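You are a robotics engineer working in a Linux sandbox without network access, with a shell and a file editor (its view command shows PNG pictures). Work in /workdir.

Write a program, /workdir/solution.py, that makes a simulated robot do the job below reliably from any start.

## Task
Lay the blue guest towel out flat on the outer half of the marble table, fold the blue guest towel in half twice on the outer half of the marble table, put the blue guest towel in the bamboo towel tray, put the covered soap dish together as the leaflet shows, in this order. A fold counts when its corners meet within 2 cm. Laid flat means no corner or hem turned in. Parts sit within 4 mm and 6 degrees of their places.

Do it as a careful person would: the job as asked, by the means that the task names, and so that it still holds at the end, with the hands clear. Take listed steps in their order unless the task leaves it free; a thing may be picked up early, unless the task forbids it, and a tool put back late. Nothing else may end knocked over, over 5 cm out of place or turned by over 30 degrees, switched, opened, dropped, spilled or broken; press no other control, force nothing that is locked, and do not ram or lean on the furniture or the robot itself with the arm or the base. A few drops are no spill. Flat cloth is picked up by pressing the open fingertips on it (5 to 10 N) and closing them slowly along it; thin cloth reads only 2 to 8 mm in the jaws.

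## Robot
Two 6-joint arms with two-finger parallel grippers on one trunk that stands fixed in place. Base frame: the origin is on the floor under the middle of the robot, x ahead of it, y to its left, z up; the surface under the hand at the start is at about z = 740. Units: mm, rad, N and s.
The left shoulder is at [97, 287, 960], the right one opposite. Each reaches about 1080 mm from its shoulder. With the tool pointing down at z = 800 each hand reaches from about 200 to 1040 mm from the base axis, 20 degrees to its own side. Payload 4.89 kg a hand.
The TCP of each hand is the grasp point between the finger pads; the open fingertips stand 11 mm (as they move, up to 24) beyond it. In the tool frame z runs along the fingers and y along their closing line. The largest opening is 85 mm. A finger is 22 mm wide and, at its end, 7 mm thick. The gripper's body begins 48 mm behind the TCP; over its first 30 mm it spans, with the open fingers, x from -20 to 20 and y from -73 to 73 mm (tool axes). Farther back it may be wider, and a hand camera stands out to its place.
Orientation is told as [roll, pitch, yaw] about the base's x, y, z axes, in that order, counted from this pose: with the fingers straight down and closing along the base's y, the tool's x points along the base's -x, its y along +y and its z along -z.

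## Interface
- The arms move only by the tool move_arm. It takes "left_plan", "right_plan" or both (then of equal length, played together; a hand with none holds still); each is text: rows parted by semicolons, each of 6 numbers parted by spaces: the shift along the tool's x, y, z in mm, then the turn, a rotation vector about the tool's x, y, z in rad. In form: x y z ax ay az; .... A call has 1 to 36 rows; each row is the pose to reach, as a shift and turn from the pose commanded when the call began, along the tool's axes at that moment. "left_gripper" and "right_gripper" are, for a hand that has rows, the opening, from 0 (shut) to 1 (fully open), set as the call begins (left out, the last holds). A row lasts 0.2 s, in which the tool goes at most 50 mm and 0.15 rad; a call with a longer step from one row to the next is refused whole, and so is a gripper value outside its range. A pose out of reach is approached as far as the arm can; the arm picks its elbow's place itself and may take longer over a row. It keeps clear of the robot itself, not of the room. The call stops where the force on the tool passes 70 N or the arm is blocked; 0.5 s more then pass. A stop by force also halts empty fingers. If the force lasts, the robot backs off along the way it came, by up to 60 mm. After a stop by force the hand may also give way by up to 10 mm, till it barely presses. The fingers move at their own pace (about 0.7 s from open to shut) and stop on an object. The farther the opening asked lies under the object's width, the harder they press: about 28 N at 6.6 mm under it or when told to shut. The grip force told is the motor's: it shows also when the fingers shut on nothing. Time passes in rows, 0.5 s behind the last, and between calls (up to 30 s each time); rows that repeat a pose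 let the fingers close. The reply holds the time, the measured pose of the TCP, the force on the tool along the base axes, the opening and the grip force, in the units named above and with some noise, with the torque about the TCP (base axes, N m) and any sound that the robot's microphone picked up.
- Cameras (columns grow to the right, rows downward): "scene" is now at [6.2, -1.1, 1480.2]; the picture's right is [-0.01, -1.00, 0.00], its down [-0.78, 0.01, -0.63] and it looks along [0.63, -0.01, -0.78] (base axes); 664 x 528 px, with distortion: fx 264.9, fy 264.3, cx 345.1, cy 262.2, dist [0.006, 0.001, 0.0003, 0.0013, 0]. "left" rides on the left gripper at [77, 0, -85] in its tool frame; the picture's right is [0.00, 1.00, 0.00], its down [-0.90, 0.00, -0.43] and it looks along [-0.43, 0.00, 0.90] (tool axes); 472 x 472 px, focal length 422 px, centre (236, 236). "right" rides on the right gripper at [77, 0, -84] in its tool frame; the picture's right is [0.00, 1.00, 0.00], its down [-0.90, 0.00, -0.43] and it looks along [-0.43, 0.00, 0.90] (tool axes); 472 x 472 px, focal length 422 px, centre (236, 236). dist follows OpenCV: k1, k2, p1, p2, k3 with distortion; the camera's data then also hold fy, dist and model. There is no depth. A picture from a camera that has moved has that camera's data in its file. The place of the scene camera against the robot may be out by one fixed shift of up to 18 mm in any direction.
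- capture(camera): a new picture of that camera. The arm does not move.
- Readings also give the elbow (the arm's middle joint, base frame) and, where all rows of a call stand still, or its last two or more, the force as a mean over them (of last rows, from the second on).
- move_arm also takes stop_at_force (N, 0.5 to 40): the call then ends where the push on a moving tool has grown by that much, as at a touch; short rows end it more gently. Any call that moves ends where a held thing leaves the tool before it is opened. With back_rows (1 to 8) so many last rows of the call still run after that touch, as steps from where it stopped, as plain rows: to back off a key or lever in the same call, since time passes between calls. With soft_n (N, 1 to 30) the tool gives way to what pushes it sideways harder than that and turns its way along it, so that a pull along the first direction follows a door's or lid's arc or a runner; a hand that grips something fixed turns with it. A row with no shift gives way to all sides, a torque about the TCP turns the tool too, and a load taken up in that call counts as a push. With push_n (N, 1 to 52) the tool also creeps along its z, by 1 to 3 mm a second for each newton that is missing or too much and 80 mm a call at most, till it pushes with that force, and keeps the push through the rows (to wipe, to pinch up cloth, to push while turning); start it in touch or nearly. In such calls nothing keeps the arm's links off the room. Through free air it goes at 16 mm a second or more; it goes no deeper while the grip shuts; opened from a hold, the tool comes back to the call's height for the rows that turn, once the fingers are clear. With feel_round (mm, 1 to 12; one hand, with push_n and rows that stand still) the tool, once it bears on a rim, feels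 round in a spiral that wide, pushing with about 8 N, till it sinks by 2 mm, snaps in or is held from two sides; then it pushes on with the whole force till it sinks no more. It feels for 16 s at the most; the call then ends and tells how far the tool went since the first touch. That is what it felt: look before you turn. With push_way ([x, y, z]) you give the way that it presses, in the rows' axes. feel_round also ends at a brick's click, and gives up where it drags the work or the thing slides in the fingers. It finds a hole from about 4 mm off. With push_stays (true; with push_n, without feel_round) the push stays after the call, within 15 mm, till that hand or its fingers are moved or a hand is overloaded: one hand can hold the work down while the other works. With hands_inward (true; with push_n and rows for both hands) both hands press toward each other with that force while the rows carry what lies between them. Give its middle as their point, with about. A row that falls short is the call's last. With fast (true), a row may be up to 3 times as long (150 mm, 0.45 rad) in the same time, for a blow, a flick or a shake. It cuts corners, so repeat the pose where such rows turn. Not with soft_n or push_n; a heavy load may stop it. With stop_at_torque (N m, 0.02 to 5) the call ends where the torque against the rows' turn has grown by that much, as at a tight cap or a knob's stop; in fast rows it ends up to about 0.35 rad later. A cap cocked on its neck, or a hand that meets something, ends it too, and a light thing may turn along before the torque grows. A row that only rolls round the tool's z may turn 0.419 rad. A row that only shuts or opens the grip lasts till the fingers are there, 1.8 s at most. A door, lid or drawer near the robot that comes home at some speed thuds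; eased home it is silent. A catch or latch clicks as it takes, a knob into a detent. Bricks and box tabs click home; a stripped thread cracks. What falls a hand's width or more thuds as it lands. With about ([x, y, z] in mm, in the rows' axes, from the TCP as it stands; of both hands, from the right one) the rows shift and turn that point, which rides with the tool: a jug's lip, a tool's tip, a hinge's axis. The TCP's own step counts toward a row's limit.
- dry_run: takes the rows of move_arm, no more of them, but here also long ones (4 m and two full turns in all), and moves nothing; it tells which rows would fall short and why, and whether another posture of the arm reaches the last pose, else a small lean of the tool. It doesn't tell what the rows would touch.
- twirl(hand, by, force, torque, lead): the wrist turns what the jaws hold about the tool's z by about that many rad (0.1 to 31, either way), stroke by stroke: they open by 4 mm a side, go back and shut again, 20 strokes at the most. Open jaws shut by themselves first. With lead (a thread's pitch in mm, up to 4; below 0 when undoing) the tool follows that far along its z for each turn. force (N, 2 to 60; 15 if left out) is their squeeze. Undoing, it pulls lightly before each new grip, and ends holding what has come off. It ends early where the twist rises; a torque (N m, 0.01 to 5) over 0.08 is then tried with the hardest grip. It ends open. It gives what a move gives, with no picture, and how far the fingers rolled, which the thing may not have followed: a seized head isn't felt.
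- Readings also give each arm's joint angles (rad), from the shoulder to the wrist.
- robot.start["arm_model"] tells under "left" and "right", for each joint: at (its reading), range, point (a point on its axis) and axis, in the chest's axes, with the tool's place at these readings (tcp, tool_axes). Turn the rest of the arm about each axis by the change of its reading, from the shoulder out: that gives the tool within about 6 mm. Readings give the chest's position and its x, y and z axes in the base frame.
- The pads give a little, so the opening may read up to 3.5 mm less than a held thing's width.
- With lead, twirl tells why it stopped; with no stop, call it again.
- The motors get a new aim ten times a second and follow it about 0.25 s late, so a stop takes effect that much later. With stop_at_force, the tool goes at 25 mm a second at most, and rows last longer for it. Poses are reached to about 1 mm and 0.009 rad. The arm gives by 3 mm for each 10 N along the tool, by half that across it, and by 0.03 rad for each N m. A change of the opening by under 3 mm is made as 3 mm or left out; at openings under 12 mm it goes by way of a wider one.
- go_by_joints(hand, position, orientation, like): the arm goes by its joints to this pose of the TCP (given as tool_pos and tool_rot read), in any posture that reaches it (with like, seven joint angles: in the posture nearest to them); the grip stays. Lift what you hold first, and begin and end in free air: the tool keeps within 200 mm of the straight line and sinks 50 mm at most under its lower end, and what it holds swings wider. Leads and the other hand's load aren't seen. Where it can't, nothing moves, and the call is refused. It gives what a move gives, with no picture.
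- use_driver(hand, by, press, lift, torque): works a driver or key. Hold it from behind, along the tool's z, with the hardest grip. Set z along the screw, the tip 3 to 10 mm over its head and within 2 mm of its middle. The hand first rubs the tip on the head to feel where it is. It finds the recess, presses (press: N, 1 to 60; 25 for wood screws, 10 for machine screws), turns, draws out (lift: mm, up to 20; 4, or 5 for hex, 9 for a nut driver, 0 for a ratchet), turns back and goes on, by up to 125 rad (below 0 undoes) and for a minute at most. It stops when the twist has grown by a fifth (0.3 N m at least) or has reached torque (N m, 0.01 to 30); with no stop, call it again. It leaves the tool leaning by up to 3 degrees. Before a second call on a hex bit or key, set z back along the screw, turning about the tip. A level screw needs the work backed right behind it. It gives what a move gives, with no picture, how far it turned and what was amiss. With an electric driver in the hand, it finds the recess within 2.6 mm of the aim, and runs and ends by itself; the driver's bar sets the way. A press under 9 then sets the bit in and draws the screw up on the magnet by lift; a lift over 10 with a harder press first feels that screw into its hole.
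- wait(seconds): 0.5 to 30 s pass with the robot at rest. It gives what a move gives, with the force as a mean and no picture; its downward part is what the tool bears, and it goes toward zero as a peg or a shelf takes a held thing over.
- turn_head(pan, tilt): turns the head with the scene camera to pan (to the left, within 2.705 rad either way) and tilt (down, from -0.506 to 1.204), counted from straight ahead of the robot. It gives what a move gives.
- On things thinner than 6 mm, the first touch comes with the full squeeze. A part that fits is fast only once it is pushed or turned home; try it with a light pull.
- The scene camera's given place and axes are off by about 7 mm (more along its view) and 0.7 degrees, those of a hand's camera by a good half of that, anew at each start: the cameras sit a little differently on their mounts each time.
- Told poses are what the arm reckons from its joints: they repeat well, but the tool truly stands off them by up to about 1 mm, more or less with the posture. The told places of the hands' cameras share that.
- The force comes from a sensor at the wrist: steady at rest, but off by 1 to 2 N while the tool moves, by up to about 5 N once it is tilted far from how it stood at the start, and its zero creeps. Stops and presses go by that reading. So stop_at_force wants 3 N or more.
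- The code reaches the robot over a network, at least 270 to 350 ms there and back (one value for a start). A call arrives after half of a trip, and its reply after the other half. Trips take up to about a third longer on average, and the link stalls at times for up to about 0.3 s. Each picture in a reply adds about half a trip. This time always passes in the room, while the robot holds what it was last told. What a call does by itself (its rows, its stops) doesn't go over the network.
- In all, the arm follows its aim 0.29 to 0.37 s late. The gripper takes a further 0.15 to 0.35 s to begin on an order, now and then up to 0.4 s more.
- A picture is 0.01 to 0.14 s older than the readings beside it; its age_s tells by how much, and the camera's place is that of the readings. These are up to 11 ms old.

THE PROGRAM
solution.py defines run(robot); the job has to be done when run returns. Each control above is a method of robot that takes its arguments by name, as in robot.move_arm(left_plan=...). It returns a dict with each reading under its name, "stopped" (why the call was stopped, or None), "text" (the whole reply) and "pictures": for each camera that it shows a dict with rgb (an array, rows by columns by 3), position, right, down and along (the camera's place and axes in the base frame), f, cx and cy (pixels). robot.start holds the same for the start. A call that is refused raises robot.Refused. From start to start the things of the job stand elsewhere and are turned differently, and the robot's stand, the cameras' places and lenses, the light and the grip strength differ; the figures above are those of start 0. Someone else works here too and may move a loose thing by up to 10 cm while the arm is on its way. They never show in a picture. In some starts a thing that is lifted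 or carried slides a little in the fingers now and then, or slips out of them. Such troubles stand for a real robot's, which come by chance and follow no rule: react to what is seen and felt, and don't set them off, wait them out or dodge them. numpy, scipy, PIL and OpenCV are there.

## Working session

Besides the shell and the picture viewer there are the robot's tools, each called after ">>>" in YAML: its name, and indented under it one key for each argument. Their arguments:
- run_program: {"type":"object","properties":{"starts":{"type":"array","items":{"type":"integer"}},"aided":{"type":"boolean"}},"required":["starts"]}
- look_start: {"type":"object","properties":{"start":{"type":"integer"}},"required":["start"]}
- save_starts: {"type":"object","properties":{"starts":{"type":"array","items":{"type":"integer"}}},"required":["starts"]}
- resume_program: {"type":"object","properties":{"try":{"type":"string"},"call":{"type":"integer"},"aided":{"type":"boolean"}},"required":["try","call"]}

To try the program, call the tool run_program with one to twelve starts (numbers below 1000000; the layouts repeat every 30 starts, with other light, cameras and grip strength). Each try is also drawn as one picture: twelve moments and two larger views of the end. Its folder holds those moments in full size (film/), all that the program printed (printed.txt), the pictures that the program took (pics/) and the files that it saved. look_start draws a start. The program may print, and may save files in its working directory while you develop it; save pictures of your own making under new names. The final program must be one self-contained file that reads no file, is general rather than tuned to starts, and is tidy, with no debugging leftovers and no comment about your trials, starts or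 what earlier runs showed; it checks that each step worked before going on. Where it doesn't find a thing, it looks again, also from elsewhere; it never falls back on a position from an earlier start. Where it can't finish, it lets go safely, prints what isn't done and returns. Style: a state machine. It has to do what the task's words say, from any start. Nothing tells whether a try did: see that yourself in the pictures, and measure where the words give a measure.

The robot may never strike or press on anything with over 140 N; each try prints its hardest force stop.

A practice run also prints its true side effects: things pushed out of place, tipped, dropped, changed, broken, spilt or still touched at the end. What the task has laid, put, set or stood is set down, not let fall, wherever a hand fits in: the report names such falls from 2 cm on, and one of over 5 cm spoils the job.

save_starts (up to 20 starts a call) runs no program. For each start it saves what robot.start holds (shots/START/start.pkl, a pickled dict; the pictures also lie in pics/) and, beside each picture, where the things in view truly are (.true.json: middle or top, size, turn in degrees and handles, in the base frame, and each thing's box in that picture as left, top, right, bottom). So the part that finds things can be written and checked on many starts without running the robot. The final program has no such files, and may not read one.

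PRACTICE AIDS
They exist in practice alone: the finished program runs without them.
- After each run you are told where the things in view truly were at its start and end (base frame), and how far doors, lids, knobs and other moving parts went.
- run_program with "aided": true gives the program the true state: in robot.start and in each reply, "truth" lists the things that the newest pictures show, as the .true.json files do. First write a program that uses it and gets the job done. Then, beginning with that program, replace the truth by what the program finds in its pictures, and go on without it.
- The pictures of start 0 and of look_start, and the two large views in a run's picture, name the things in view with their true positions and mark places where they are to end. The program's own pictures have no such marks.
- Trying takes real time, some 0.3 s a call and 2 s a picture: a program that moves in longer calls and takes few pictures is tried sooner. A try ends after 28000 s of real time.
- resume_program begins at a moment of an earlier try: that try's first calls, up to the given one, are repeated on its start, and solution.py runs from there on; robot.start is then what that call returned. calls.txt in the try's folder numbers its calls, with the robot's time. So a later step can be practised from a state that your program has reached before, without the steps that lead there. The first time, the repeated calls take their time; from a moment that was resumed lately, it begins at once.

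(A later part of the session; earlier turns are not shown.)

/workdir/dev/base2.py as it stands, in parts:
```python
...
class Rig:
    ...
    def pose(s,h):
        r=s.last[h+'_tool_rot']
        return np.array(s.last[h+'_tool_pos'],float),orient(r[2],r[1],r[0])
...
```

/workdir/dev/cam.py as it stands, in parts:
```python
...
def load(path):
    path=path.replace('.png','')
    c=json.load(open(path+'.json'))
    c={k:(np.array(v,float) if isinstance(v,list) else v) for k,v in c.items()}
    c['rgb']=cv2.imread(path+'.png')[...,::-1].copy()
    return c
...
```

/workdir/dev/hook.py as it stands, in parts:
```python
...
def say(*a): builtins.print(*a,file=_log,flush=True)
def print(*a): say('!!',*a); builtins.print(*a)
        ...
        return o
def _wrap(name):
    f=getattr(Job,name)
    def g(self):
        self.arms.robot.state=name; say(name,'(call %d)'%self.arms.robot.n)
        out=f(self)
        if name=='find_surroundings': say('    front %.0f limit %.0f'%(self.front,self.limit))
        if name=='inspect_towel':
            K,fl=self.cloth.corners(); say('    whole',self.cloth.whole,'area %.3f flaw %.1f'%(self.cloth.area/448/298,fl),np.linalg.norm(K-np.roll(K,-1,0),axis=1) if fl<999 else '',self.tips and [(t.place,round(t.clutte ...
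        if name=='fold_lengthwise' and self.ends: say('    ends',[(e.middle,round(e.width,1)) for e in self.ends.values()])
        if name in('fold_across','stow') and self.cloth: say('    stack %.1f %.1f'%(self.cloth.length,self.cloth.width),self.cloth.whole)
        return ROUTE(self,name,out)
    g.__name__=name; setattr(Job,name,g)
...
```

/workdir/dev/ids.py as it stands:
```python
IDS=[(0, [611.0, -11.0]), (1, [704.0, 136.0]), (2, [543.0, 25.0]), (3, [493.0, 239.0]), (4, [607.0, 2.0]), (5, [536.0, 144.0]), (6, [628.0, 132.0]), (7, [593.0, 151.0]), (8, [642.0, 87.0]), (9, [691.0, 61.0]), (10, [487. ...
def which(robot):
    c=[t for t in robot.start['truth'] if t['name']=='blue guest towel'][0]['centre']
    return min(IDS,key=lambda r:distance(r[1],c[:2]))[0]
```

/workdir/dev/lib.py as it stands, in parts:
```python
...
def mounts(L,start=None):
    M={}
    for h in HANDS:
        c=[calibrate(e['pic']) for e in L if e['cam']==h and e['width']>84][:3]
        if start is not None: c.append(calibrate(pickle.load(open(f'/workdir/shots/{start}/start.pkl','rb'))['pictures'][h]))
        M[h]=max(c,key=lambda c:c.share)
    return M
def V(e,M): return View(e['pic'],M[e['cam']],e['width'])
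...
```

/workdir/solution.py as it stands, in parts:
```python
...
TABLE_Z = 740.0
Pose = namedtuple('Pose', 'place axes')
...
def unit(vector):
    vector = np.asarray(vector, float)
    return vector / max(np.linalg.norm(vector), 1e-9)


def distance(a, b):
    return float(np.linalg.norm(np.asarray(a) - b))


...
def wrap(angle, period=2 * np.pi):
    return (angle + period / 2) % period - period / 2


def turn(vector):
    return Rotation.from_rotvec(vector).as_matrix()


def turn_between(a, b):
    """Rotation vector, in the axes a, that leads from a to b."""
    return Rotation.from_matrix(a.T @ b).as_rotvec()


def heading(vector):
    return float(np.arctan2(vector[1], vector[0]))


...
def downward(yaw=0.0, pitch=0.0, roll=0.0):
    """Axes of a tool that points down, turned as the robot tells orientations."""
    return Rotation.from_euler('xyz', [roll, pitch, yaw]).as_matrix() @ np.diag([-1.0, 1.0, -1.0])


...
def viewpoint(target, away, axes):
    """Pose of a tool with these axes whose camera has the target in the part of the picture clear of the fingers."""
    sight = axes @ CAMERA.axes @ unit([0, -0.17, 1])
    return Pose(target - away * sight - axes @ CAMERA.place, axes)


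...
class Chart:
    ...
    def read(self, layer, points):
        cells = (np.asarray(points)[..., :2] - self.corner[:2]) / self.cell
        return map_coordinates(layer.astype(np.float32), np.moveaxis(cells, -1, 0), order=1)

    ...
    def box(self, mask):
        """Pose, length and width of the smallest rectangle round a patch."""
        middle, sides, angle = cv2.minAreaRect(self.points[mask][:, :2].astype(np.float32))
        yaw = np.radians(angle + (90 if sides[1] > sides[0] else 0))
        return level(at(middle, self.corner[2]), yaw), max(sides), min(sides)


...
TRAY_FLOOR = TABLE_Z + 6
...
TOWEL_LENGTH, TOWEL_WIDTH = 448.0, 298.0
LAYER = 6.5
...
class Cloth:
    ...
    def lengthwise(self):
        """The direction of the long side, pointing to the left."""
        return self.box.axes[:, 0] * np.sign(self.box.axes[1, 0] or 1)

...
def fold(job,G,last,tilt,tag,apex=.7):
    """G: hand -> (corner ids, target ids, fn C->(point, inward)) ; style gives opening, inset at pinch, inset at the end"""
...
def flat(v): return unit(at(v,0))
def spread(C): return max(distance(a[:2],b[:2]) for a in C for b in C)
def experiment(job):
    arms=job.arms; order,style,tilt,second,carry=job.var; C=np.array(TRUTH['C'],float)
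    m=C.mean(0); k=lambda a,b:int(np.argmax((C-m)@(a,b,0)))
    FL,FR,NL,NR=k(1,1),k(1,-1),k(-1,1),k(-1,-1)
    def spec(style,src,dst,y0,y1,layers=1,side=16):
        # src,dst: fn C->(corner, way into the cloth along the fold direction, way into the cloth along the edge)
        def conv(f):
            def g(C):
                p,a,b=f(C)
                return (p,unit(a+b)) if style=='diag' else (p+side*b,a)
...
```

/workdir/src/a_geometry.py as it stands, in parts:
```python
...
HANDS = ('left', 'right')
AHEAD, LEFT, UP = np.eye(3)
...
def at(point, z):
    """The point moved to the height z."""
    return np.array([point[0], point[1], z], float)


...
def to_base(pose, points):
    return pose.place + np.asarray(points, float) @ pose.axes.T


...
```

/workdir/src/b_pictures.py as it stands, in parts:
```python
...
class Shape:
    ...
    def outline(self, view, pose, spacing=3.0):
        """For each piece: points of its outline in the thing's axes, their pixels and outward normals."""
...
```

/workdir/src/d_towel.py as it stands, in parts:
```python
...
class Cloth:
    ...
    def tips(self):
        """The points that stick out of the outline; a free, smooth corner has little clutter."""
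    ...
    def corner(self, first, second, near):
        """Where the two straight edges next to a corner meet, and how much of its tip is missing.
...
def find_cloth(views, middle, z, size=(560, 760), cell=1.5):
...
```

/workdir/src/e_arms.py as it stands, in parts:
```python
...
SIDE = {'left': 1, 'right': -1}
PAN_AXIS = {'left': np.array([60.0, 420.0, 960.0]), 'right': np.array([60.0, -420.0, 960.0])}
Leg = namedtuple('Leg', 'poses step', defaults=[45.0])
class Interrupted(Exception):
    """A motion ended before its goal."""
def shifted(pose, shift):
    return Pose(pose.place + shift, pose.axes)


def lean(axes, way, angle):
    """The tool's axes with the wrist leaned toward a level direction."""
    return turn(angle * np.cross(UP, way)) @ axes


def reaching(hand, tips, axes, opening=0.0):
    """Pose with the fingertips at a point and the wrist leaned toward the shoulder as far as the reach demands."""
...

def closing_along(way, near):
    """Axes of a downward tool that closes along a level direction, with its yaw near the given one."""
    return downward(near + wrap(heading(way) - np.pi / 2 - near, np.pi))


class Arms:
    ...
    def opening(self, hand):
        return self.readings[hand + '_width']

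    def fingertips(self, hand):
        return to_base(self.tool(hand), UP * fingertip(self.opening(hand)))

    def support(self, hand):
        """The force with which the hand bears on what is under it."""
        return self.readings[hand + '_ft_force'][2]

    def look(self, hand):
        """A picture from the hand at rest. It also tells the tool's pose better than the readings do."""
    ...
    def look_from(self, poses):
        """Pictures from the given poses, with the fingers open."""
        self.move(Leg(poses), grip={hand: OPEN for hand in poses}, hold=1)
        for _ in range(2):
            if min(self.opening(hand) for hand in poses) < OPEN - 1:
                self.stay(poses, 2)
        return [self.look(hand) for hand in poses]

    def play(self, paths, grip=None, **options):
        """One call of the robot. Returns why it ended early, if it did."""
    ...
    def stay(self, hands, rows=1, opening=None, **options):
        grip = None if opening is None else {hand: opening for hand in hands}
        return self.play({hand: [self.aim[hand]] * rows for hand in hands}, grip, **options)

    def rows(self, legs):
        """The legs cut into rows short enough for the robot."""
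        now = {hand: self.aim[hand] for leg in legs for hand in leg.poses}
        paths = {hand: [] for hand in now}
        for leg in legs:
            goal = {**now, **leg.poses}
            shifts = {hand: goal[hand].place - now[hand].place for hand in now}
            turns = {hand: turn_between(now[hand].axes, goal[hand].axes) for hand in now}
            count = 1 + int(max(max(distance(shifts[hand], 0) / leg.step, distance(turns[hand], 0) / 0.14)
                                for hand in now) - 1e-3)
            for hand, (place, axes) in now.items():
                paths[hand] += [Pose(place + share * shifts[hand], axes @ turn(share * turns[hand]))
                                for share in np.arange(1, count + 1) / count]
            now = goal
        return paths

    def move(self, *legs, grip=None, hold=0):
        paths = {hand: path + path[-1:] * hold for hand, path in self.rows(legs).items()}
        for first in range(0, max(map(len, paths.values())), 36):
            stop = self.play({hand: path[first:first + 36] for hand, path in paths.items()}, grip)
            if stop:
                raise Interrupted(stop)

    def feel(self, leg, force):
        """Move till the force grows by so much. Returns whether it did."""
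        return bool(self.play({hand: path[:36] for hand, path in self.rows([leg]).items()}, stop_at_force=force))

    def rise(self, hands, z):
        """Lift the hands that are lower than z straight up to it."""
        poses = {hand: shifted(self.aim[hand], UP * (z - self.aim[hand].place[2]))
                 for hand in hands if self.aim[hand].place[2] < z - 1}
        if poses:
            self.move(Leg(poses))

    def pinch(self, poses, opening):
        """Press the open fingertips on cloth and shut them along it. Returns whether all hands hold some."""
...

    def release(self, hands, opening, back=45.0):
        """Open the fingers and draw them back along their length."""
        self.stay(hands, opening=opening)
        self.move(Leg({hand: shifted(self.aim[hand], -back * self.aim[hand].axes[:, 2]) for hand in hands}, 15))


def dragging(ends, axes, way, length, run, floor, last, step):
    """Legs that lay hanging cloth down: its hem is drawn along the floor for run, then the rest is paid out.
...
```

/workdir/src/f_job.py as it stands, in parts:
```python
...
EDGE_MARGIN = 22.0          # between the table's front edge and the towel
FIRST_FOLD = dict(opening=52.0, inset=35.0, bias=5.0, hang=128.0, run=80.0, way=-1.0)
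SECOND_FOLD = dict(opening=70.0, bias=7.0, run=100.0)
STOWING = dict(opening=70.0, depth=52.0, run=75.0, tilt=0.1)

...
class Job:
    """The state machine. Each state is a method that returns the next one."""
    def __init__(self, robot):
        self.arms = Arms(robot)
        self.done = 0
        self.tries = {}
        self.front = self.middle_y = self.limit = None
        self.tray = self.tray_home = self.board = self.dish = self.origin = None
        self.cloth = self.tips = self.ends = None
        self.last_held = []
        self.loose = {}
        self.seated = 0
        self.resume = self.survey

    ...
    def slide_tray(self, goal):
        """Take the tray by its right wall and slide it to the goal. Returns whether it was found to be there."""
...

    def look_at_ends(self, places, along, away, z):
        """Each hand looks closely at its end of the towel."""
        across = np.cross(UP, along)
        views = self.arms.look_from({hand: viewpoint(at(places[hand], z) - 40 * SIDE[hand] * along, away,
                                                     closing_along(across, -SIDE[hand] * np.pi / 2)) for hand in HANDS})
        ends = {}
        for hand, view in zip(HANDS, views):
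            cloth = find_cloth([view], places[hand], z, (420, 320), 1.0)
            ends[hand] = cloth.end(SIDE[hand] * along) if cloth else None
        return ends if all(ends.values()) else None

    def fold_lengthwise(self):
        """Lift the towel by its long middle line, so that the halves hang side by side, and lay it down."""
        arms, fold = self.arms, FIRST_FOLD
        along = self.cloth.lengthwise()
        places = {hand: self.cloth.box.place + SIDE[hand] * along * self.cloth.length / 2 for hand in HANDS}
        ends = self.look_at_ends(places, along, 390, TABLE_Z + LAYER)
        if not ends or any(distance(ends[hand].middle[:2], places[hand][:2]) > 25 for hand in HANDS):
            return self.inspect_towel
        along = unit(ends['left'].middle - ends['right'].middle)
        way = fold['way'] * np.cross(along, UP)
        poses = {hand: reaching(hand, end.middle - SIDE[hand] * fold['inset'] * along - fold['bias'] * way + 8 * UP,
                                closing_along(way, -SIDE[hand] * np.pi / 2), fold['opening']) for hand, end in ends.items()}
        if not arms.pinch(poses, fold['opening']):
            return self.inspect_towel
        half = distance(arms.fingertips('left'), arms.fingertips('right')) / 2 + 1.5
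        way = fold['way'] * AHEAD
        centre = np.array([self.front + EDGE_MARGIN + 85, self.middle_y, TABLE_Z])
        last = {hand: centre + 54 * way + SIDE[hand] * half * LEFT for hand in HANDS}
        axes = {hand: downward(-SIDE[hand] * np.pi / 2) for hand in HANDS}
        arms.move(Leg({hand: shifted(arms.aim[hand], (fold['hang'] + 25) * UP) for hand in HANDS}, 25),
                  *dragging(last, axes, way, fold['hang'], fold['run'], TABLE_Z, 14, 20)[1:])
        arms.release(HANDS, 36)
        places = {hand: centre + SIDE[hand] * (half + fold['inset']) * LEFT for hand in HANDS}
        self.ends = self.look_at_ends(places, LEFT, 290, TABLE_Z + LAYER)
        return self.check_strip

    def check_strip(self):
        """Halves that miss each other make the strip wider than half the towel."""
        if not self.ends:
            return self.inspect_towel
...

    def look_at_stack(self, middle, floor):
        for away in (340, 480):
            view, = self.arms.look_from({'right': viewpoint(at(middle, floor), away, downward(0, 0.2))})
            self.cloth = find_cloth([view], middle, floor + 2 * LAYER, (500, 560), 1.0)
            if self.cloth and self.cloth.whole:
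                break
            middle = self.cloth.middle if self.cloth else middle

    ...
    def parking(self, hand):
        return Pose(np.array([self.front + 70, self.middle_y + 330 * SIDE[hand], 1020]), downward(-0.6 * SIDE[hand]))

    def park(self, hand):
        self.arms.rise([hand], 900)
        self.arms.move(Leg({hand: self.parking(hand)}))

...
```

View /workdir/dev/a.png

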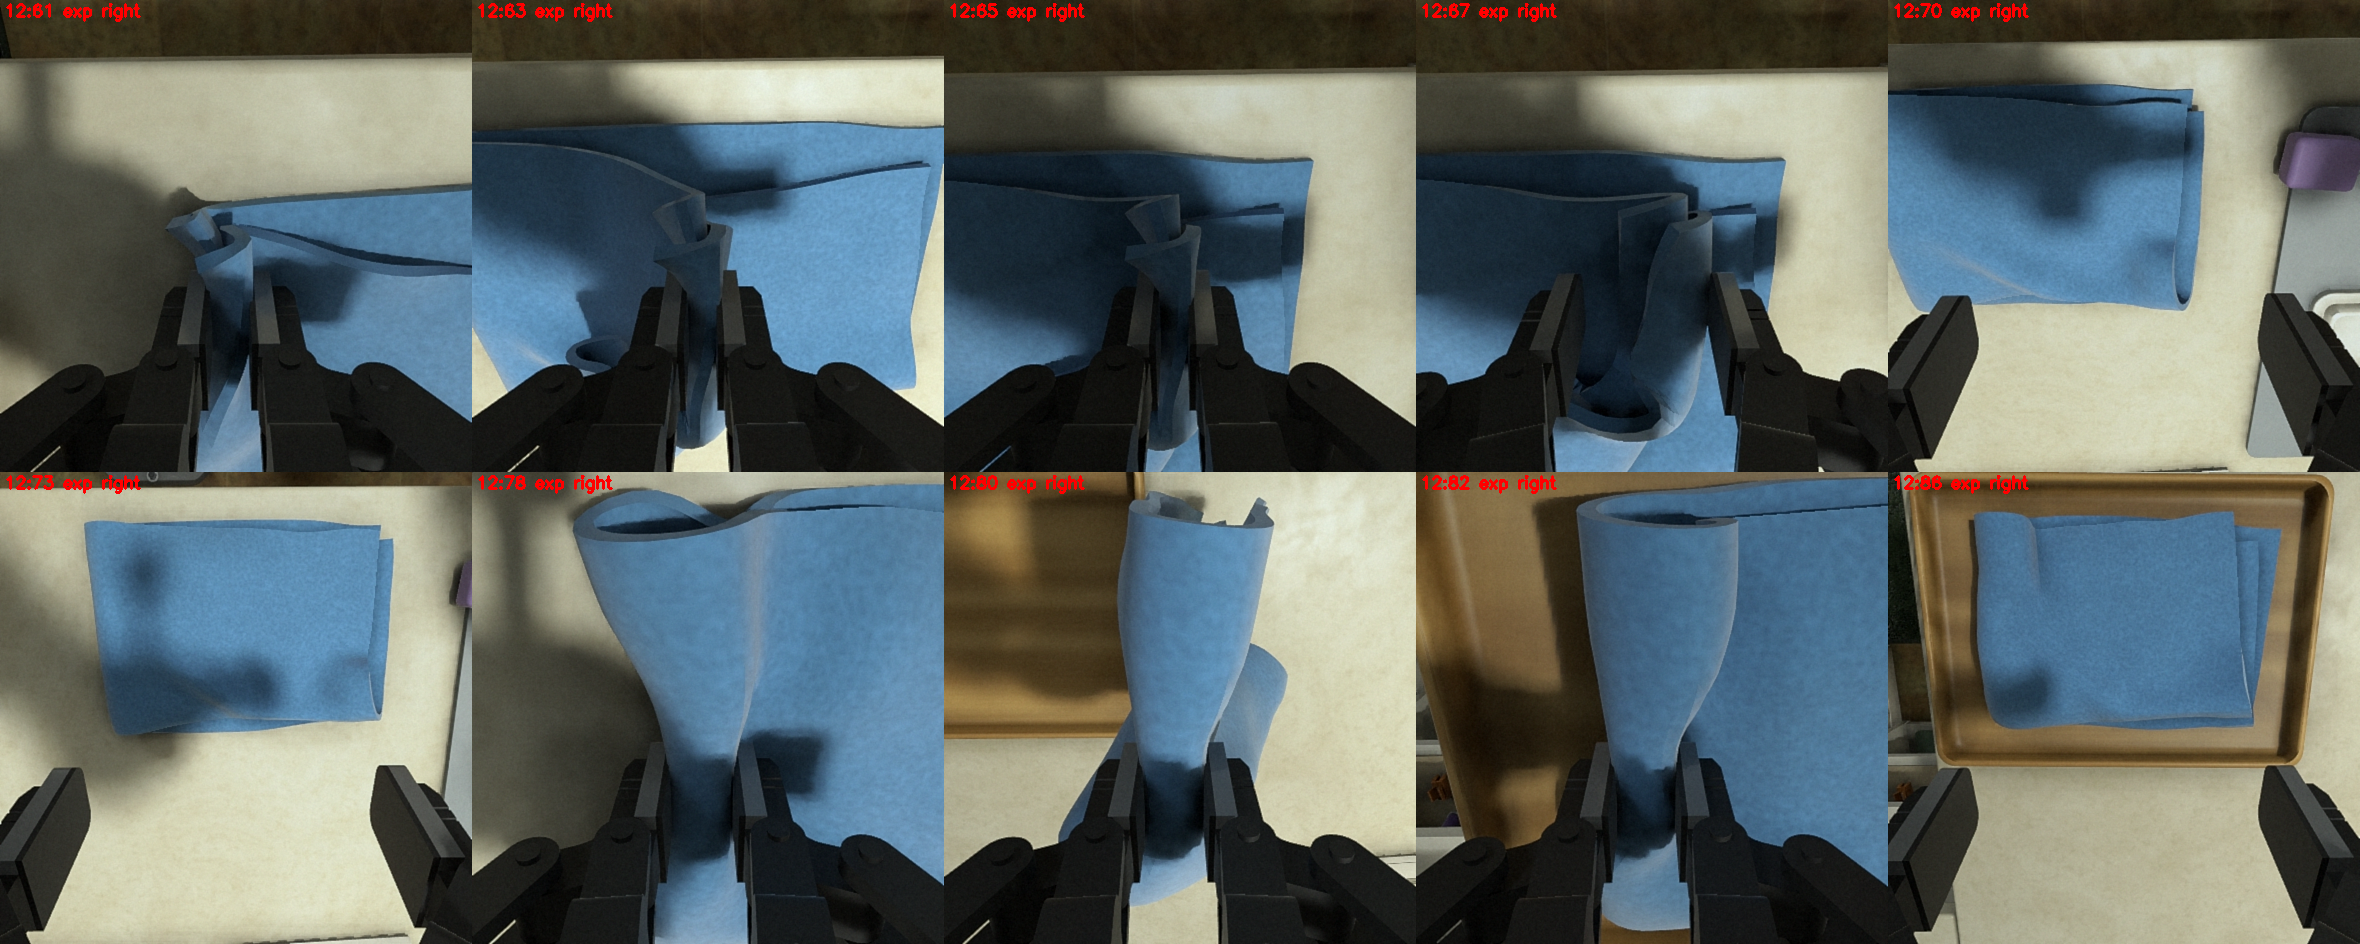

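```bash
cd /workdir; python3 -c "import mujoco; print(mujoco.__version__)" 2>&1; python3 -m pip list 2>/dev/null | head -60; which gcc g++ cc clang; free -g | head -2
```

```text
3.10.0
               total        used        free      shared  buff/cache   available
Mem:               3           0           3           0           0           3
which: no gcc in (/usr/local/sbin:/usr/local/bin:/usr/sbin:/usr/bin:/sbin:/bin)
which: no g++ in (/usr/local/sbin:/usr/local/bin:/usr/sbin:/usr/bin:/sbin:/bin)
which: no cc in (/usr/local/sbin:/usr/local/bin:/usr/sbin:/usr/bin:/sbin:/bin)
which: no clang in (/usr/local/sbin:/usr/local/bin:/usr/sbin:/usr/bin:/sbin:/bin)
```

```bash
cd /workdir/dev; cat > t10.py <<'E'
from lib import *
def tw(e): return np.array([t for t in e['truth'] if t['name']=='blue guest towel'][0]['own_corners'])
for s,ns,nend,nres in((12,(43,44),(46,47),54),(4,None,None,None),(18,None,None,None)):
    L=pickle.load(open(f'/workdir/runs/012_start{s}/log.pkl','rb')); M=mounts(L)
    X=[e for e in L if e['tag']=='exp']
    for k,h in enumerate(HANDS):
        e=X[2+k]; v=V(e,M); tips=to_base(v.tool,UP*24); out=SIDE[h]*LEFT; way=-AHEAD
        c=find_cloth([v],tips,746.5,(420,420),1.0); C=tw(e); N=C[2-k]
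        p,fl=c.corner(way,out,at(N,746.5))
        band=c.outline[abs((c.outline-p)@out+12)<25]; cr=band[np.argmin(band@way)]
        m=(p-cr)@way+np.hypot((tips-cr)@way,tips[2]-743)
        end=to_base(V(X[4+k],M).tool,UP*24); res=tw(X[min(9,len(X)-1)])[3 if k==0 else 0]
        print(s,h,'N',p-N,'flaw %.1f'%fl,'crease',cr,'tips',tips,'held est %.1f'%(298-m),'real %.1f'%((res-end)@way))
E
python3 t10.py; python3 - <<'E'
import json,glob,numpy as np
for s in range(30):
    T=json.load(open(f'/workdir/shots/{s}/pics/000_scene.true.json'))['things']
    b=[t for t in T if t['name']=='soap board'][0]['centre']; tx,ty=b[0]+5,b[1]-355
    o=[]
    for t in T:
        if t['name'] in('china soap dish cover','bamboo towel tray','bamboo drain grid','lavender guest soap'): o.append('%s(%d,%d,y%d,t%d)'%(t['name'].split()[-1][:2],t['centre'][0]-tx,t['centre'][1]-ty,t['yaw'],t['tilt']))
    print(s,int(tx),int(ty),' '.join(sorted(o)))
E
```

```text
0 613 0 co(131,455,y-105,t6) gr(-101,440,y-120,t5) so(-184,292,y-98,t18) so(-98,263,y147,t0) tr(-86,-401,y-90,t0)
1 663 150 co(120,355,y-90,t0) gr(-110,445,y134,t5) so(-170,329,y-157,t0) so(-85,305,y-93,t0) tr(-68,-312,y-98,t0)
2 613 50 co(120,355,y-90,t0) gr(-139,395,y-94,t0) so(-106,251,y-103,t14) so(-183,252,y62,t15) tr(-69,-300,y-91,t0)
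3 513 200 co(120,355,y-90,t0) so(-142,333,y-166,t0) so(-184,251,y-164,t15) tr(-69,-379,y-89,t0)
4 613 50 co(146,418,y151,t0) gr(-80,296,y-91,t5) so(-186,330,y127,t13) so(105,281,y85,t0) tr(-66,-356,y-89,t0)
5 563 100 co(175,430,y143,t5) gr(-159,387,y55,t0) so(-100,257,y-44,t16) so(60,250,y175,t18) tr(-82,-354,y-88,t0)
6 663 100 co(177,437,y-75,t6) gr(-148,423,y-21,t5) so(-154,273,y-68,t0) so(-85,305,y-93,t0) tr(-83,-359,y-88,t0)
7 563 150 co(120,355,y-90,t0) gr(-104,447,y127,t5) so(-155,289,y-19,t0) so(-85,305,y-93,t0) tr(-82,-355,y-90,t0)
8 663 50 co(145,439,y30,t5) gr(-140,446,y-164,t14) so(-133,334,y-152,t0) so(106,262,y31,t0) tr(-65,-380,y-90,t0)
9 663 100 co(135,415,y9,t0) gr(-153,415,y135,t0) so(-111,262,y-107,t0) so(-186,253,y-160,t14) tr(-85,-380,y-90,t0)
10 513 50 co(120,355,y-90,t0) gr(-114,392,y164,t0) so(-151,305,y-86,t0) so(-85,305,y-93,t0) tr(-75,-387,y-88,t0)
11 563 150 co(120,355,y-90,t0) gr(-151,436,y-180,t5) so(-120,349,y159,t0) so(-186,255,y-73,t18) tr(-67,-382,y-91,t0)
12 613 100 co(153,451,y36,t5) gr(-125,459,y-15,t10) so(-142,271,y85,t0) so(-170,362,y-7,t0) tr(-76,-406,y-91,t0)
13 613 150 co(120,355,y-90,t0) gr(-147,439,y-53,t5) so(-164,270,y-101,t0) so(-83,332,y-63,t0) tr(-66,-337,y-87,t0)
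14 613 150 co(120,355,y-90,t0) gr(-121,446,y-156,t0) so(-128,317,y172,t0) so(-153,249,y-136,t12) tr(-74,-412,y-89,t0)
15 713 150 co(129,421,y-96,t0) gr(-169,451,y-103,t5) so(-166,332,y-162,t0) so(-82,423,y-137,t0) tr(-62,-312,y-90,t0)
16 613 100 co(120,355,y-90,t0) gr(-106,440,y-150,t0) so(-105,342,y-7,t0) so(-164,249,y89,t15) tr(-80,-315,y-89,t0)
17 663 50 co(171,440,y-127,t5) gr(-124,446,y63,t5) so(-143,335,y-108,t0) so(-176,251,y-125,t16) tr(-72,-389,y-94,t0)
18 563 50 co(120,355,y-90,t0) gr(-94,425,y-110,t5) so(-166,276,y21,t0) so(-85,305,y-93,t0) tr(-70,-391,y-90,t0)
19 663 100 co(113,384,y-85,t0) gr(-125,455,y-85,t5) so(-101,249,y77,t13) so(-165,313,y51,t0) tr(-78,-282,y-93,t0)
20 613 150 co(180,439,y106,t6) gr(-118,446,y88,t5) so(-143,255,y-116,t16) so(-77,321,y-26,t0) tr(-88,-345,y-89,t0)
21 613 200 co(129,440,y70,t0) gr(-92,424,y-73,t5) so(-186,382,y55,t13) so(98,249,y-58,t12) tr(-65,-380,y-90,t0)
22 613 50 co(120,355,y-90,t0) gr(-172,409,y86,t0) so(-165,252,y74,t14) so(-85,305,y-93,t0) tr(-27,-275,y-90,t0)
23 713 50 co(120,355,y-90,t0) gr(-145,438,y-126,t5) so(-151,332,y-107,t0) so(-85,305,y-93,t0) tr(-78,-345,y-91,t0)
24 513 100 co(152,428,y-162,t5) gr(-103,385,y176,t0) so(-163,296,y-119,t0) so(-76,295,y74,t0) tr(-71,-318,y-89,t0)
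25 713 0 co(150,438,y17,t5) gr(-129,451,y-144,t5) so(-131,293,y-152,t0) so(127,317,y96,t0) tr(-67,-409,y-89,t0)
26 513 50 co(169,441,y-168,t4) gr(-100,456,y-3,t14) so(-166,284,y91,t0) so(-72,272,y-82,t0) tr(-75,-323,y-88,t0)
27 563 150 co(120,355,y-90,t0) gr(-118,403,y-2,t0) so(-151,305,y-86,t0) so(-85,305,y-93,t0) tr(-50,-273,y-89,t0)
28 663 100 co(120,355,y-90,t0) gr(-110,461,y179,t12) so(-10,251,y-12,t17) so(-185,287,y129,t13) tr(-65,-380,y-90,t0)
29 713 50 co(138,428,y99,t6) gr(-133,445,y-160,t0) so(-82,292,y8,t0) so(-90,204,y104,t0) tr(-83,-396,y-89,t0)Traceback (most recent call last):
  File "/workdir/dev/t10.py", line 7, in <module>
    e=X[2+k]; v=V(e,M); tips=to_base(v.tool,UP*24); out=SIDE[h]*LEFT; way=-AHEAD
                                                        ^^^^
NameError: name 'SIDE' is not defined
```

```bash
cd /workdir/dev; sed -i 's/\[a-d\]_/[a-e]_/' lib.py; python3 t10.py
```

```text
12 left N [ 0.4  -0.35  3.5 ] flaw 3.7 crease [598.23 292.42 746.5 ] tips [510.23 288.42 799.06] held est 30.8 real 15.3
12 right N [ 0.76 -2.29 -0.5 ] flaw 5.8 crease [ 594.07 -137.35  746.5 ] tips [ 516.07 -124.35  798.97] held est 49.7 real 31.4
4 left N [1.73 1.53 3.5 ] flaw 15.1 crease [602.73 254.42 746.5 ] tips [511.73 248.42 802.38] held est 23.3 real 18.0Traceback (most recent call last):
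  File "/workdir/dev/t10.py", line 10, in <module>
    band=c.outline[abs((c.outline-p)@out+12)<25]; cr=band[np.argmin(band@way)]
                        ~~~~~~~~~^~
TypeError: unsupported operand type(s) for -: 'float' and 'NoneType'
```

```bash
cd /workdir; python3 - <<'E'
import re
p='src/e_arms.py'; s=open(p).read()
old=s[s.index("    def rows(self, legs):"):s.index("    def move(self, *legs")]
new='''    def rows(self, legs):
        """The legs cut into rows short enough for the robot. The wrists turn the way round that their range allows."""
        now = {hand: self.aim[hand] for leg in legs for hand in leg.poses}
        paths = {hand: [] for hand in now}
        for leg in legs:
            goal = {**now, **leg.poses}
            ways = {}
            for hand, start in now.items():
                spin = unwound_yaw(hand, goal[hand]) - unwound_yaw(hand, start)
                ways[hand] = (goal[hand].place - start.place, spin,
                              turn_between(turn(spin * UP) @ start.axes, goal[hand].axes))
            count = 1 + int(max(max(distance(shift, 0) / leg.step, (abs(spin) + distance(tilt, 0)) / 0.145)
                                for shift, spin, tilt in ways.values()) - 1e-3)
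            for hand, (shift, spin, tilt) in ways.items():
                place, axes = now[hand]
                paths[hand] += [Pose(place + share * shift, turn(share * spin * UP) @ axes @ turn(share * tilt))
                                for share in np.arange(1, count + 1) / count]
            now = goal
        return paths

'''
s=s.replace(old,new)
s=s.replace('''def closing_along(way, near):''','''def arm_bearing(hand, place):
    """The yaw of the tool at this place when the wrist is in the middle of its range."""
    out = at(place - PAN_AXIS[hand], 0)
    return heading(out) + SIDE[hand] * np.arcsin(134.0 / max(distance(out, 0), 134.0))


def unwound_yaw(hand, pose):
    """The tool's yaw, counted so that it changes smoothly over the wrist's range."""
    bearing = arm_bearing(hand, pose.place)
    return bearing + wrap(heading(-pose.axes[:, 0]) - bearing)


def closing_along(way, near):''')
s=s.replace('''        return bool(self.play({hand: path[:36] for hand, path in self.rows([leg]).items()}, stop_at_force=force))''',
'''        stop = self.play({hand: path[:36] for hand, path in self.rows([leg]).items()}, stop_at_force=force)
        if stop and 'force' not in stop and 'push' not in stop:
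            raise Interrupted(stop)
        return bool(stop)''')
s=s.replace('''    def release(self, hands, opening, back=45.0):
        """Open the fingers and draw them back along their length."""
        self.stay(hands, opening=opening)
        self.move(Leg({hand: shifted(self.aim[hand], -back * self.aim[hand].axes[:, 2]) for hand in hands}, 15))
''','''    def release(self, hands, opening, back=45.0, aside=0.0):
        """Open the fingers and draw them back along their length."""
        self.stay(hands, opening=opening)
        self.move(Leg({hand: shifted(self.aim[hand], aside - back * self.aim[hand].axes[:, 2]) for hand in hands}, 15))
''')
open(p,'w').write(s)

p='src/f_job.py'; s=open(p).read()
s=s.replace('''FIRST_FOLD = dict(opening=52.0, inset=35.0, bias=5.0, hang=128.0, run=80.0, way=-1.0)
SECOND_FOLD = dict(opening=70.0, bias=7.0, run=100.0)
''','''
Fold = namedtuple('Fold', 'length opening bite inset held slack height aside')
FIRST_FOLD = Fold(298.0, 44.0, 36.0, 18.0, 33.0, 12.0, 16.0, {'left': 8.0, 'right': -1.0})
SECOND_FOLD = Fold(448.0, 60.0, 50.0, 28.0, 50.0, 12.0, 29.0, {'right': 6.0})
Flap = namedtuple('Flap', 'corner target outward')
''')
old=s[s.index("    def look_at_ends("):s.index("    def look_at_stack(")]
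new='''    def look_at_ends(self, places, along, away, z):
        """Each hand looks closely at its end of the towel. Returns what each sees of it."""
        views = self.arms.look_from({hand: viewpoint(at(places[hand], z) - 40 * SIDE[hand] * along, away,
                                                     downward(heading(-SIDE[hand] * along))) for hand in HANDS})
        return {hand: find_cloth([view], places[hand], z, (420, 320), 1.0) for hand, view in zip(HANDS, views)}

    def sight_target(self, hand, flap, way, z):
        """From the hand that holds a flap: the corner that it is to meet, and how far the fold is from that."""
        cloth = find_cloth([self.arms.look(hand)], flap.target - 100 * way, z, (480, 480), 1.0)
        corner, flaw = cloth.corner(way, flap.outward, flap.target) if cloth else (None, np.inf)
        if flaw > 25 or distance(corner[:2], flap.target[:2]) > 35:
            return None, None
        border = cloth.outline[abs((corner - cloth.outline) @ flap.outward - 10) < 25]
        return corner, ((corner - border) @ way).max()

    def fold_over(self, fold, way, flaps, z):
        """Take the towel by the corners of one hem and lay them on the corners across the fold.

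        How much cloth the fingers have taken in shows on the way, from where the fold forms.
        """
        arms = self.arms
        axes = {hand: closing_along(way, heading(-flap.outward)) for hand, flap in flaps.items()}
        grips = {hand: at(flap.corner + (fold.bite - fold.opening / 2) * way - fold.inset * flap.outward, z + 2)
                 for hand, flap in flaps.items()}
        poses = {hand: reaching(hand, grips[hand], axes[hand], fold.opening) for hand in flaps}
        arms.move(Leg({hand: shifted(pose, 120 * UP) for hand, pose in poses.items()}), grip={hand: fold.opening for hand in flaps})
        if not arms.pinch(poses, fold.opening):
            return False
        held = {hand: fold.held for hand in flaps}
        flaps = {hand: flap._replace(target=grips[hand] + (fold.length - fold.held) * way + flap.outward * (
            (flap.target - grips[hand]) @ flap.outward)) for hand, flap in flaps.items()}

        def stations(*rows):
            legs = []
            for ahead, height, tilt, step in rows:
                poses = {}
                for hand, flap in flaps.items():
                    free = fold.length / 2 - held[hand]
                    end = flap.target - held[hand] * way + (fold.aside[hand] - fold.inset) * flap.outward
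                    place = grips[hand] + (end - grips[hand]) * ahead / 2
                    poses[hand] = reaching(hand, at(place, TABLE_Z + max(height * free, fold.height)), lean(axes[hand], -way, tilt))
                legs.append(Leg(poses, step))
            return legs

        arms.move(*stations((0.1, 0.25, 0, 12), (0.45, 0.6, 0, 24), (0.95, 0.9, 0.1, 24), (1.3, 0.83, 0.18, 20)), hold=1)
        for hand, flap in flaps.items():
            corner, reach = self.sight_target(hand, flap, way, z)
            if reach:
                tips = arms.fingertips(hand)
                hanging = np.hypot((tips - corner) @ way + reach, tips[2] - TABLE_Z)
                held[hand] = float(np.clip(fold.length - fold.slack - reach - hanging, 8, fold.bite + 8))
                flaps[hand] = flap._replace(target=corner)
            self.note(hand, 'S0', corner, reach, reach and fold.length - reach - hanging, held[hand])
        arms.move(*stations((1.45, 0.78, 0.1, 18), (1.7, 0.5, 0, 18)), hold=1)
        for hand, flap in flaps.items():
            corner, reach = self.sight_target(hand, flap, way, z)
            if reach:
                flaps[hand] = flap._replace(target=corner)
            self.note(hand, 'S1', corner, reach)
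        arms.move(*stations((1.9, 0.26, 0, 14), (2.0, 0, 0, 8)))
        self.note('end', [arms.fingertips(hand) for hand in flaps])
        arms.release(flaps, 50, aside=12 * way)
        return True

    def note(self, *words):
        pass

    def fold_lengthwise(self):
        """Fold the far hem onto the near one."""
        along, z = self.cloth.lengthwise(), TABLE_Z + LAYER
        way = np.cross(UP, along)
        places = {hand: self.cloth.box.place + SIDE[hand] * along * self.cloth.length / 2 for hand in HANDS}
        flaps = {}
        for hand, cloth in self.look_at_ends(places, along, 390, z).items():
            outward = SIDE[hand] * along
            found = [cloth.corner(sign * way, outward, places[hand] + sign * way * TOWEL_WIDTH / 2) for sign in (-1, 1) if cloth]
            if not found or max(flaw for _, flaw in found) > 20:
                return self.inspect_towel
            flaps[hand] = Flap(found[0][0], found[1][0], outward)
        self.note('corners', [flap[:2] for flap in flaps.values()])
        if not self.fold_over(FIRST_FOLD, way, flaps, z):
            return self.inspect_towel
        self.places = {hand: flap.target - 95 * way for hand, flap in flaps.items()}
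        return self.check_strip

    def check_strip(self):
        """Halves that miss each other make the strip wider than half the towel."""
        along, z = unit(self.places['left'] - self.places['right']), TABLE_Z + 1.5 * LAYER
        outward = np.cross(UP, along)
        self.ends = {}
        for hand, cloth in self.look_at_ends(self.places, along, 290, z).items():
            end = cloth and cloth.end(SIDE[hand] * along)
            if not end:
                return self.inspect_towel
            corner, flaw = cloth.corner(outward, SIDE[hand] * along, end.middle + outward * end.width / 2)
            self.note(hand, 'strip', corner, flaw, end.width)
            if flaw > 30 or abs(end.width - TOWEL_WIDTH / 2) > 30:
                return self.inspect_towel
            self.ends[hand] = corner
        self.done = 2
        return self.fold_across

    def fold_across(self):
        """Fold the strip's right end onto its left one."""
        way = unit(self.ends['left'] - self.ends['right'])
        flap = Flap(self.ends['right'], self.ends['left'], np.cross(UP, way))
        self.park('left')
        if not self.fold_over(SECOND_FOLD, way, {'right': flap}, TABLE_Z + 1.5 * LAYER):
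            return self.check_strip
        self.look_at_stack(flap.target - 135 * way - 75 * flap.outward, TABLE_Z)
        return self.check_stack

'''
s=s.replace(old,new)
s=s.replace("self.middle_y + 330 * SIDE[hand], 1020]","self.middle_y + 480 * SIDE[hand], 1060]")
s=s.replace("self.cloth = self.tips = self.ends = None","self.cloth = self.tips = self.ends = self.places = None")
open(p,'w').write(s)
p='dev/hook.py'; s=open(p).read()
s=s.replace("        if name=='fold_lengthwise' and self.ends: say('    ends',[(e.middle,round(e.width,1)) for e in self.ends.values()])\n",
"""        if name=='check_strip': result('F1')
        if name=='fold_across': result('F2')
""")
s=s.replace("def _wrap(name):","""def spread(C): return max(distance(a[:2],b[:2]) for a in C for b in C)
def result(tag):
    C=np.array(TRUTH['C'])
    if tag=='flat':
        m=C.mean(0); k=lambda a,b:int(np.argmax((C-m)@(a,b,0))); TRUTH['k']=[k(-1,1),k(1,1),k(1,-1),k(-1,-1)]; return
    C=C[TRUTH['k']]
    if tag=='F1': say('RESULT F1 left',C[1]-C[0],'right',C[2]-C[3],'base',C[0],C[3])
    else: say('RESULT',tag,C[1]-C[0],C[2]-C[0],C[3]-C[0],'base',C[0],'spread %.0f'%spread(C))
Job.note=lambda self,*a: say('    NOTE',*[round(x,1) if isinstance(x,float) else x for x in a])
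def _wrap(name):""")
s=s.replace("        out=f(self)\n","        if name=='fold_lengthwise': result('flat')\n        out=f(self)\n")
open(p,'w').write(s)
E
cat > dev/carry.py <<'E'
# carry experiments
CV={ # edge, side, lean, w, gap, push, steps, laylean, low
 'hemM':('hem',75,.12,60,8,10,1,0,0),'hemK':('hem',30,.12,60,8,10,1,0,0),'hemD':('hem',50,.12,76,8,10,1,.6,0),'hemS':('hem',50,.3,56,8,8,3,.6,0),
 'crS':('crease',75,.15,40,8,10,1,.3,0),'crL':('crease',60,.6,60,4,7,4,.6,0),'crX':('crease',60,.9,66,-8,6,4,.8,0),'crXlow':('crease',60,.9,66,-8,6,4,.8,1),'crlow':('crease',60,.2,56,6,10,2,.2,1),
 'ham':('both',50,.15,60,8,10,1,.15,1),'open2':('open2',24,.12,56,8,10,1,0,0),'open1':('open1',70,.12,56,8,10,1,0,0)}
def truth(job,hands=('right',)):
    for h in hands: job.arms.look(h)
def carry(job,name,intray):
    arms=job.arms; edge,side,th,w,gap,push,steps,laylean,low=CV[name]; cl=job.cloth
    along=cl.lengthwise(); front=np.cross(UP,along); hem,cr=cl.end(along),cl.end(-along); L=distance(hem.middle,cr.middle); W=hem.width
    say('CARRY',name,intray,'L %.0f W %.0f'%(L,W))
    mid=(hem.middle+cr.middle)/2; off=(W/2-side)*front
    G={'hem':{'right':(hem.middle+off,along,0)},'crease':{'right':(cr.middle+off,-along,0)},
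       'both':{'left':(hem.middle+off,along,0),'right':(cr.middle+off*0,-along,0)},
       'open2':{h:(mid+W/2*front+SIDE[h]*(L/2-side)*along,front,-SIDE[h]*np.pi/2) for h in HANDS},
       'open1':{'right':(mid+W/2*front+(L/2-side)*along,front,np.pi/2)}}[edge]
    hs=list(G); length=W if edge.startswith('open') else L
    poses={h:reaching(h,at(p+o*(gap-w/2*np.cos(th)),TABLE_Z+(16 if th<.4 else 9)+w/2*np.sin(th)),lean(closing_along(o,y),o,th),w) for h,(p,o,y) in G.items()}
    if th>.8: poses={h:shifted(poses[h],22*G[h][1]) for h in hs}
    arms.move(Leg({h:shifted(poses[h],130*UP) for h in hs}),Leg({h:shifted(poses[h],40*UP) for h in hs}),Leg(poses,20),grip={h:w for h in hs})
    opt=dict(push_n=push)
    if th>.4: opt['push_way']=[float(v) for v in -arms.aim['right'].axes[2]]
    for _ in range(4):
        arms.stay(hs,3,**opt)
        if min(arms.support(h) for h in hs)>.5*push: break
    if th>.8: arms.play({h:[shifted(arms.aim[h],-k*6*G[h][1]) for k in range(1,6)] for h in hs},**opt); truth(job,hs)
    for k in range(1,steps): arms.stay(hs,4,opening=w-(w-16)*k/steps,**opt)
    arms.stay(hs,2,opening=0,**opt); say('    C pinched',[arms.opening(h) for h in hs]); truth(job,hs); result('pinched')
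    if min(arms.opening(h) for h in hs)<1.2: arms.release(hs,w); job.look_at_stack(mid,TABLE_Z); return
    A=dict(arms.aim); floor=TRAY_FLOOR if intray else TABLE_Z; dest=job.tray.place if intray else mid
    tips={h:arms.fingertips(h) for h in hs}; o=G['right'][1]
    if low:
        c=(tips['left']+tips['right'])/2 if edge=='both' else tips['right']-o*(L/2-25); d=at(dest-c,0); up=62 if edge=='both' else 36
        if th>.8: d=d-18*o
        arms.move(Leg({h:shifted(A[h],up*UP+(0 if edge=='both' else 15*o)) for h in hs},12)); truth(job,hs)
        arms.move(Leg({h:shifted(A[h],d+up*UP) for h in hs},20),Leg({h:shifted(A[h],d+(floor-TABLE_Z+(14 if th>.8 else 5))*UP) for h in hs},10)); truth(job,hs)
    else:
        hang=length-.6*(w-gap)+(12 if edge=='crease' else 0); ax={h:closing_along(o,G[h][2]) for h in hs}
        c=mid+o*(length/2)
        ends={h:at(dest+(G[h][0]-c)+o*(hang-length/2),0) for h in hs}
        legs=dragging(ends,ax,o,hang,55,floor,12 if laylean<.4 else 18,20)
        for k,f in((4,.3),(5,.7),(6,1),(7,1)): legs[k]=Leg({h:reaching(h,to_base(p,UP*24),lean(ax[h],o,laylean*f)) for h,p in legs[k].poses.items()},legs[k].step)
        arms.move(Leg({h:shifted(A[h],50*UP) for h in hs},18),Leg({h:reaching(h,tips[h]-50*o+(hang+45)*UP,ax[h]) for h in hs},30),legs[0],hold=3); truth(job,hs); result('hanging')
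        arms.move(*legs[1:]); truth(job,hs)
    result('laid'); arms.release(hs,48)
    if 'left' in hs: job.park('left')
    job.look_at_stack(dest,floor); result('C '+name)
E
cat > dev/x3.py <<'E'
VAR={0:('hemM','crlow'),12:('hemK','crXlow'),4:('hemD','ham'),1:('hemS','crS'),3:('crS','open2'),13:('crL','hemK'),2:('crX','hemM'),7:('open2','crlow'),
     18:('open1','ham'),24:('hemK','hemD'),16:('ham','crL'),27:('crS','hemS')}
def SETUP(job,robot):
    job.id=which(robot); job.var=VAR[job.id]; say('start',job.id,job.var)
def ROUTE(job,name,out):
    if name=='fold_across' and out==job.check_stack:
        job.arms.robot.state='exp'; say('STACK at call',job.arms.robot.n); mid=job.cloth.middle
        carry(job,job.var[0],False)
        goal=job.tray_home if job.tray_home.place[1]<mid[1]-300 else shifted(job.tray_home,LEFT*(mid[1]-300-job.tray_home.place[1]))
        job.slide_tray(goal); job.arms.rise(HANDS,900)
        carry(job,job.var[1],True); return None
    if name in('fold_lengthwise','check_strip') and out==job.inspect_towel and job.tries['lay the towel out flat']>3: return None
    if name=='inspect_towel' and job.tries['lay the towel out flat']>4 and out!=job.fold_lengthwise: return None
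    if name=='recover' and job.tries['move freely']>1: return None
    return out
E
cat > dev/build.sh <<'E'
#!/bin/sh
cd /workdir
if [ "$1" = final ]; then cat src/?_*.py > solution.py; else cat src/?_*.py dev/hook.py dev/ids.py "$@" > solution.py; fi
python3 -m py_compile solution.py && wc -l solution.py
E
dev/build.sh dev/carry.py dev/x3.py; grep -h "stopped" runs/011_start*/log.txt | sed 's/.*stopped/stopped/' | cut -c1-100 | sed 's/[0-9.]\+/N/g' | sort | uniq -c; for s in 0 12 4 3 18; do python3 dev/mock2.py $s; grep "NOTE\|CARRY\|Error\|!!" /tmp/mock/log.txt | cut -c1-200| head -20; done
```

```text
1578 solution.py
      5 stopped in row N (left hand): the force on the tool changed by as much as was asked; the commanded 
     34 stopped in row N (left hand): the force on the tool changed by as much as was asked; the commanded p
      2 stopped in row N (left hand): the held thing left the tool; the commanded pose is now the measured 
      2 stopped in row N (left hand): the held thing left the tool; the commanded pose is now the measured o
      3 stopped in row N (right hand): the force on the tool changed by as much as was asked; the commanded 
Not done: fold the towel in half again
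Not done: put the towel in the tray
Not done: put the soap dish together
sim time 182.8999999999999
    NOTE corners [(array([720.8, 191.7, 746.5]), array([425.8, 191.7, 746.5])), (array([ 720.6, -252.8,  746.5]), array([ 425.8, -252.8,  746.5]))]
    NOTE left S0 [425.8 192.7 746.5] 217.0 -48.6 8.0
    NOTE right S0 [ 425.6 -252.8  746.5] 216.0 -46.9 8.0
    NOTE left S1 [425.8 192.7 746.5] 147.0
    NOTE right S1 [ 425.6 -252.8  746.5] 145.0
    NOTE end [array([433.7, 182.7, 756.1]), array([ 433.6, -233.8,  756.1])]
    NOTE left strip [431.8 192.7 749.8] 1.0 147.0
    NOTE right strip [ 431.8 -252.8  749.8] 1.0 147.0
    NOTE right S0 None None None 50.0
    NOTE right S1 None None
    NOTE end [array([453.7, 115.2, 769.1])]
CARRY hemM False L 205 W 128
CARRY crlow True L 206 W 125
!! Not done: fold the towel in half again
!! Not done: put the towel in the tray
!! Not done: put the soap dish together
Not done: fold the towel in half again
Not done: put the towel in the tray
Not done: put the soap dish together
sim time 189.84999999999985
    NOTE corners [(array([720.8, 301.1, 746.5]), array([425.8, 300.1, 746.5])), (array([ 720.6, -144.4,  746.5]), array([ 425.8, -144.4,  746.5]))]
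    NOTE left S0 [425.8 301.1 746.5] 217.0 -48.7 8.0
    NOTE right S0 [ 425.6 -144.4  746.5] 216.0 -47.0 8.0
    NOTE left S1 [425.8 301.1 746.5] 147.0
    NOTE right S1 [ 425.6 -144.4  746.5] 145.0
    NOTE end [array([433.7, 291.1, 756.1]), array([ 433.6, -125.4,  756.1])]
    NOTE left strip [431.8 301.1 749.8] 1.0 147.0
    NOTE right strip [ 431.8 -144.4  749.8] 1.0 147.0
    NOTE right S0 None None None 50.0
    NOTE right S1 None None
    NOTE end [array([453.7, 223.6, 769.1])]
CARRY hemK False L 224 W 150
CARRY crXlow True L 224 W 150
!! Not done: fold the towel in half again
!! Not done: put the towel in the tray
!! Not done: put the soap dish together
Not done: fold the towel in half again
Not done: put the towel in the tray
Not done: put the soap dish together
sim time 189.7499999999998
    NOTE corners [(array([720.8, 249. , 746.5]), array([425.8, 249. , 746.5])), (array([ 720.6, -195.5,  746.5]), array([ 425.8, -195.5,  746.5]))]
    NOTE left S0 [425.8 250.  746.5] 217.0 -48.7 8.0
    NOTE right S0 [ 425.6 -195.5  746.5] 216.0 -47.0 8.0
    NOTE left S1 [425.8 250.  746.5] 147.0
    NOTE right S1 [ 425.6 -195.5  746.5] 145.0
    NOTE end [array([433.8, 240. , 756.1]), array([ 433.6, -176.5,  756.1])]
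    NOTE left strip [431.8 250.  749.8] 1.0 147.0
    NOTE right strip [ 431.8 -195.5  749.8] 1.0 147.0
    NOTE right S0 None None None 50.0
    NOTE right S1 None None
    NOTE end [array([453.8, 172.5, 769.1])]
CARRY hemD False L 220 W 137
CARRY ham True L 220 W 139
!! Not done: fold the towel in half again
!! Not done: put the towel in the tray
!! Not done: put the soap dish together
Not done: fold the towel in half again
Not done: put the towel in the tray
Not done: put the soap dish together
sim time 192.54999999999984
    NOTE corners [(array([620.8, 383.1, 746.5]), array([325.8, 383.1, 746.5])), (array([620.5, -61.4, 746.5]), array([325.7, -61.4, 746.5]))]
    NOTE left S0 [325.8 384.1 746.5] 217.0 -48.6 8.0
    NOTE right S0 [325.5 -61.4 746.5] 216.0 -47.0 8.0
    NOTE left S1 [325.8 384.1 746.5] 147.0
    NOTE right S1 [325.5 -61.4 746.5] 145.0
    NOTE end [array([333.8, 374.1, 756.1]), array([333.5, -42.4, 756.1])]
    NOTE left strip [331.8 384.1 749.8] 1.0 147.0
    NOTE right strip [331.7 -61.4 749.8] 1.0 147.0
    NOTE right S0 None None None 50.0
    NOTE right S1 None None
    NOTE end [array([353.8, 306.6, 769.1])]
CARRY crS False L 224 W 149
CARRY open2 True L 224 W 150
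!! Not done: fold the towel in half again
!! Not done: put the towel in the tray
!! Not done: put the soap dish together
Not done: fold the towel in half again
Not done: put the towel in the tray
Not done: put the soap dish together
sim time 191.9499999999998
    NOTE corners [(array([670.8, 257.6, 746.5]), array([375.8, 257.6, 746.5])), (array([ 670.2, -187.9,  746.5]), array([ 375.8, -187.9,  746.5]))]
    NOTE left S0 [375.8 257.6 746.5] 217.0 -48.7 8.0
    NOTE right S0 [ 376.2 -187.9  746.5] 215.0 -46.0 8.0
    NOTE left S1 [375.8 257.6 746.5] 147.0
    NOTE right S1 [ 375.2 -187.9  746.5] 146.0
    NOTE end [array([383.8, 247.6, 756.1]), array([ 383.2, -168.9,  756.1])]
    NOTE left strip [381.8 257.6 749.8] 1.0 147.0
    NOTE right strip [ 381.8 -187.9  749.8] 1.0 147.0
    NOTE right S0 None None None 50.0
    NOTE right S1 None None
    NOTE end [array([403.8, 180.1, 769.1])]
CARRY open1 False L 224 W 149
CARRY ham True L 224 W 150
!! Not done: fold the towel in half again
!! Not done: put the towel in the tray
!! Not done: put the soap dish together
```

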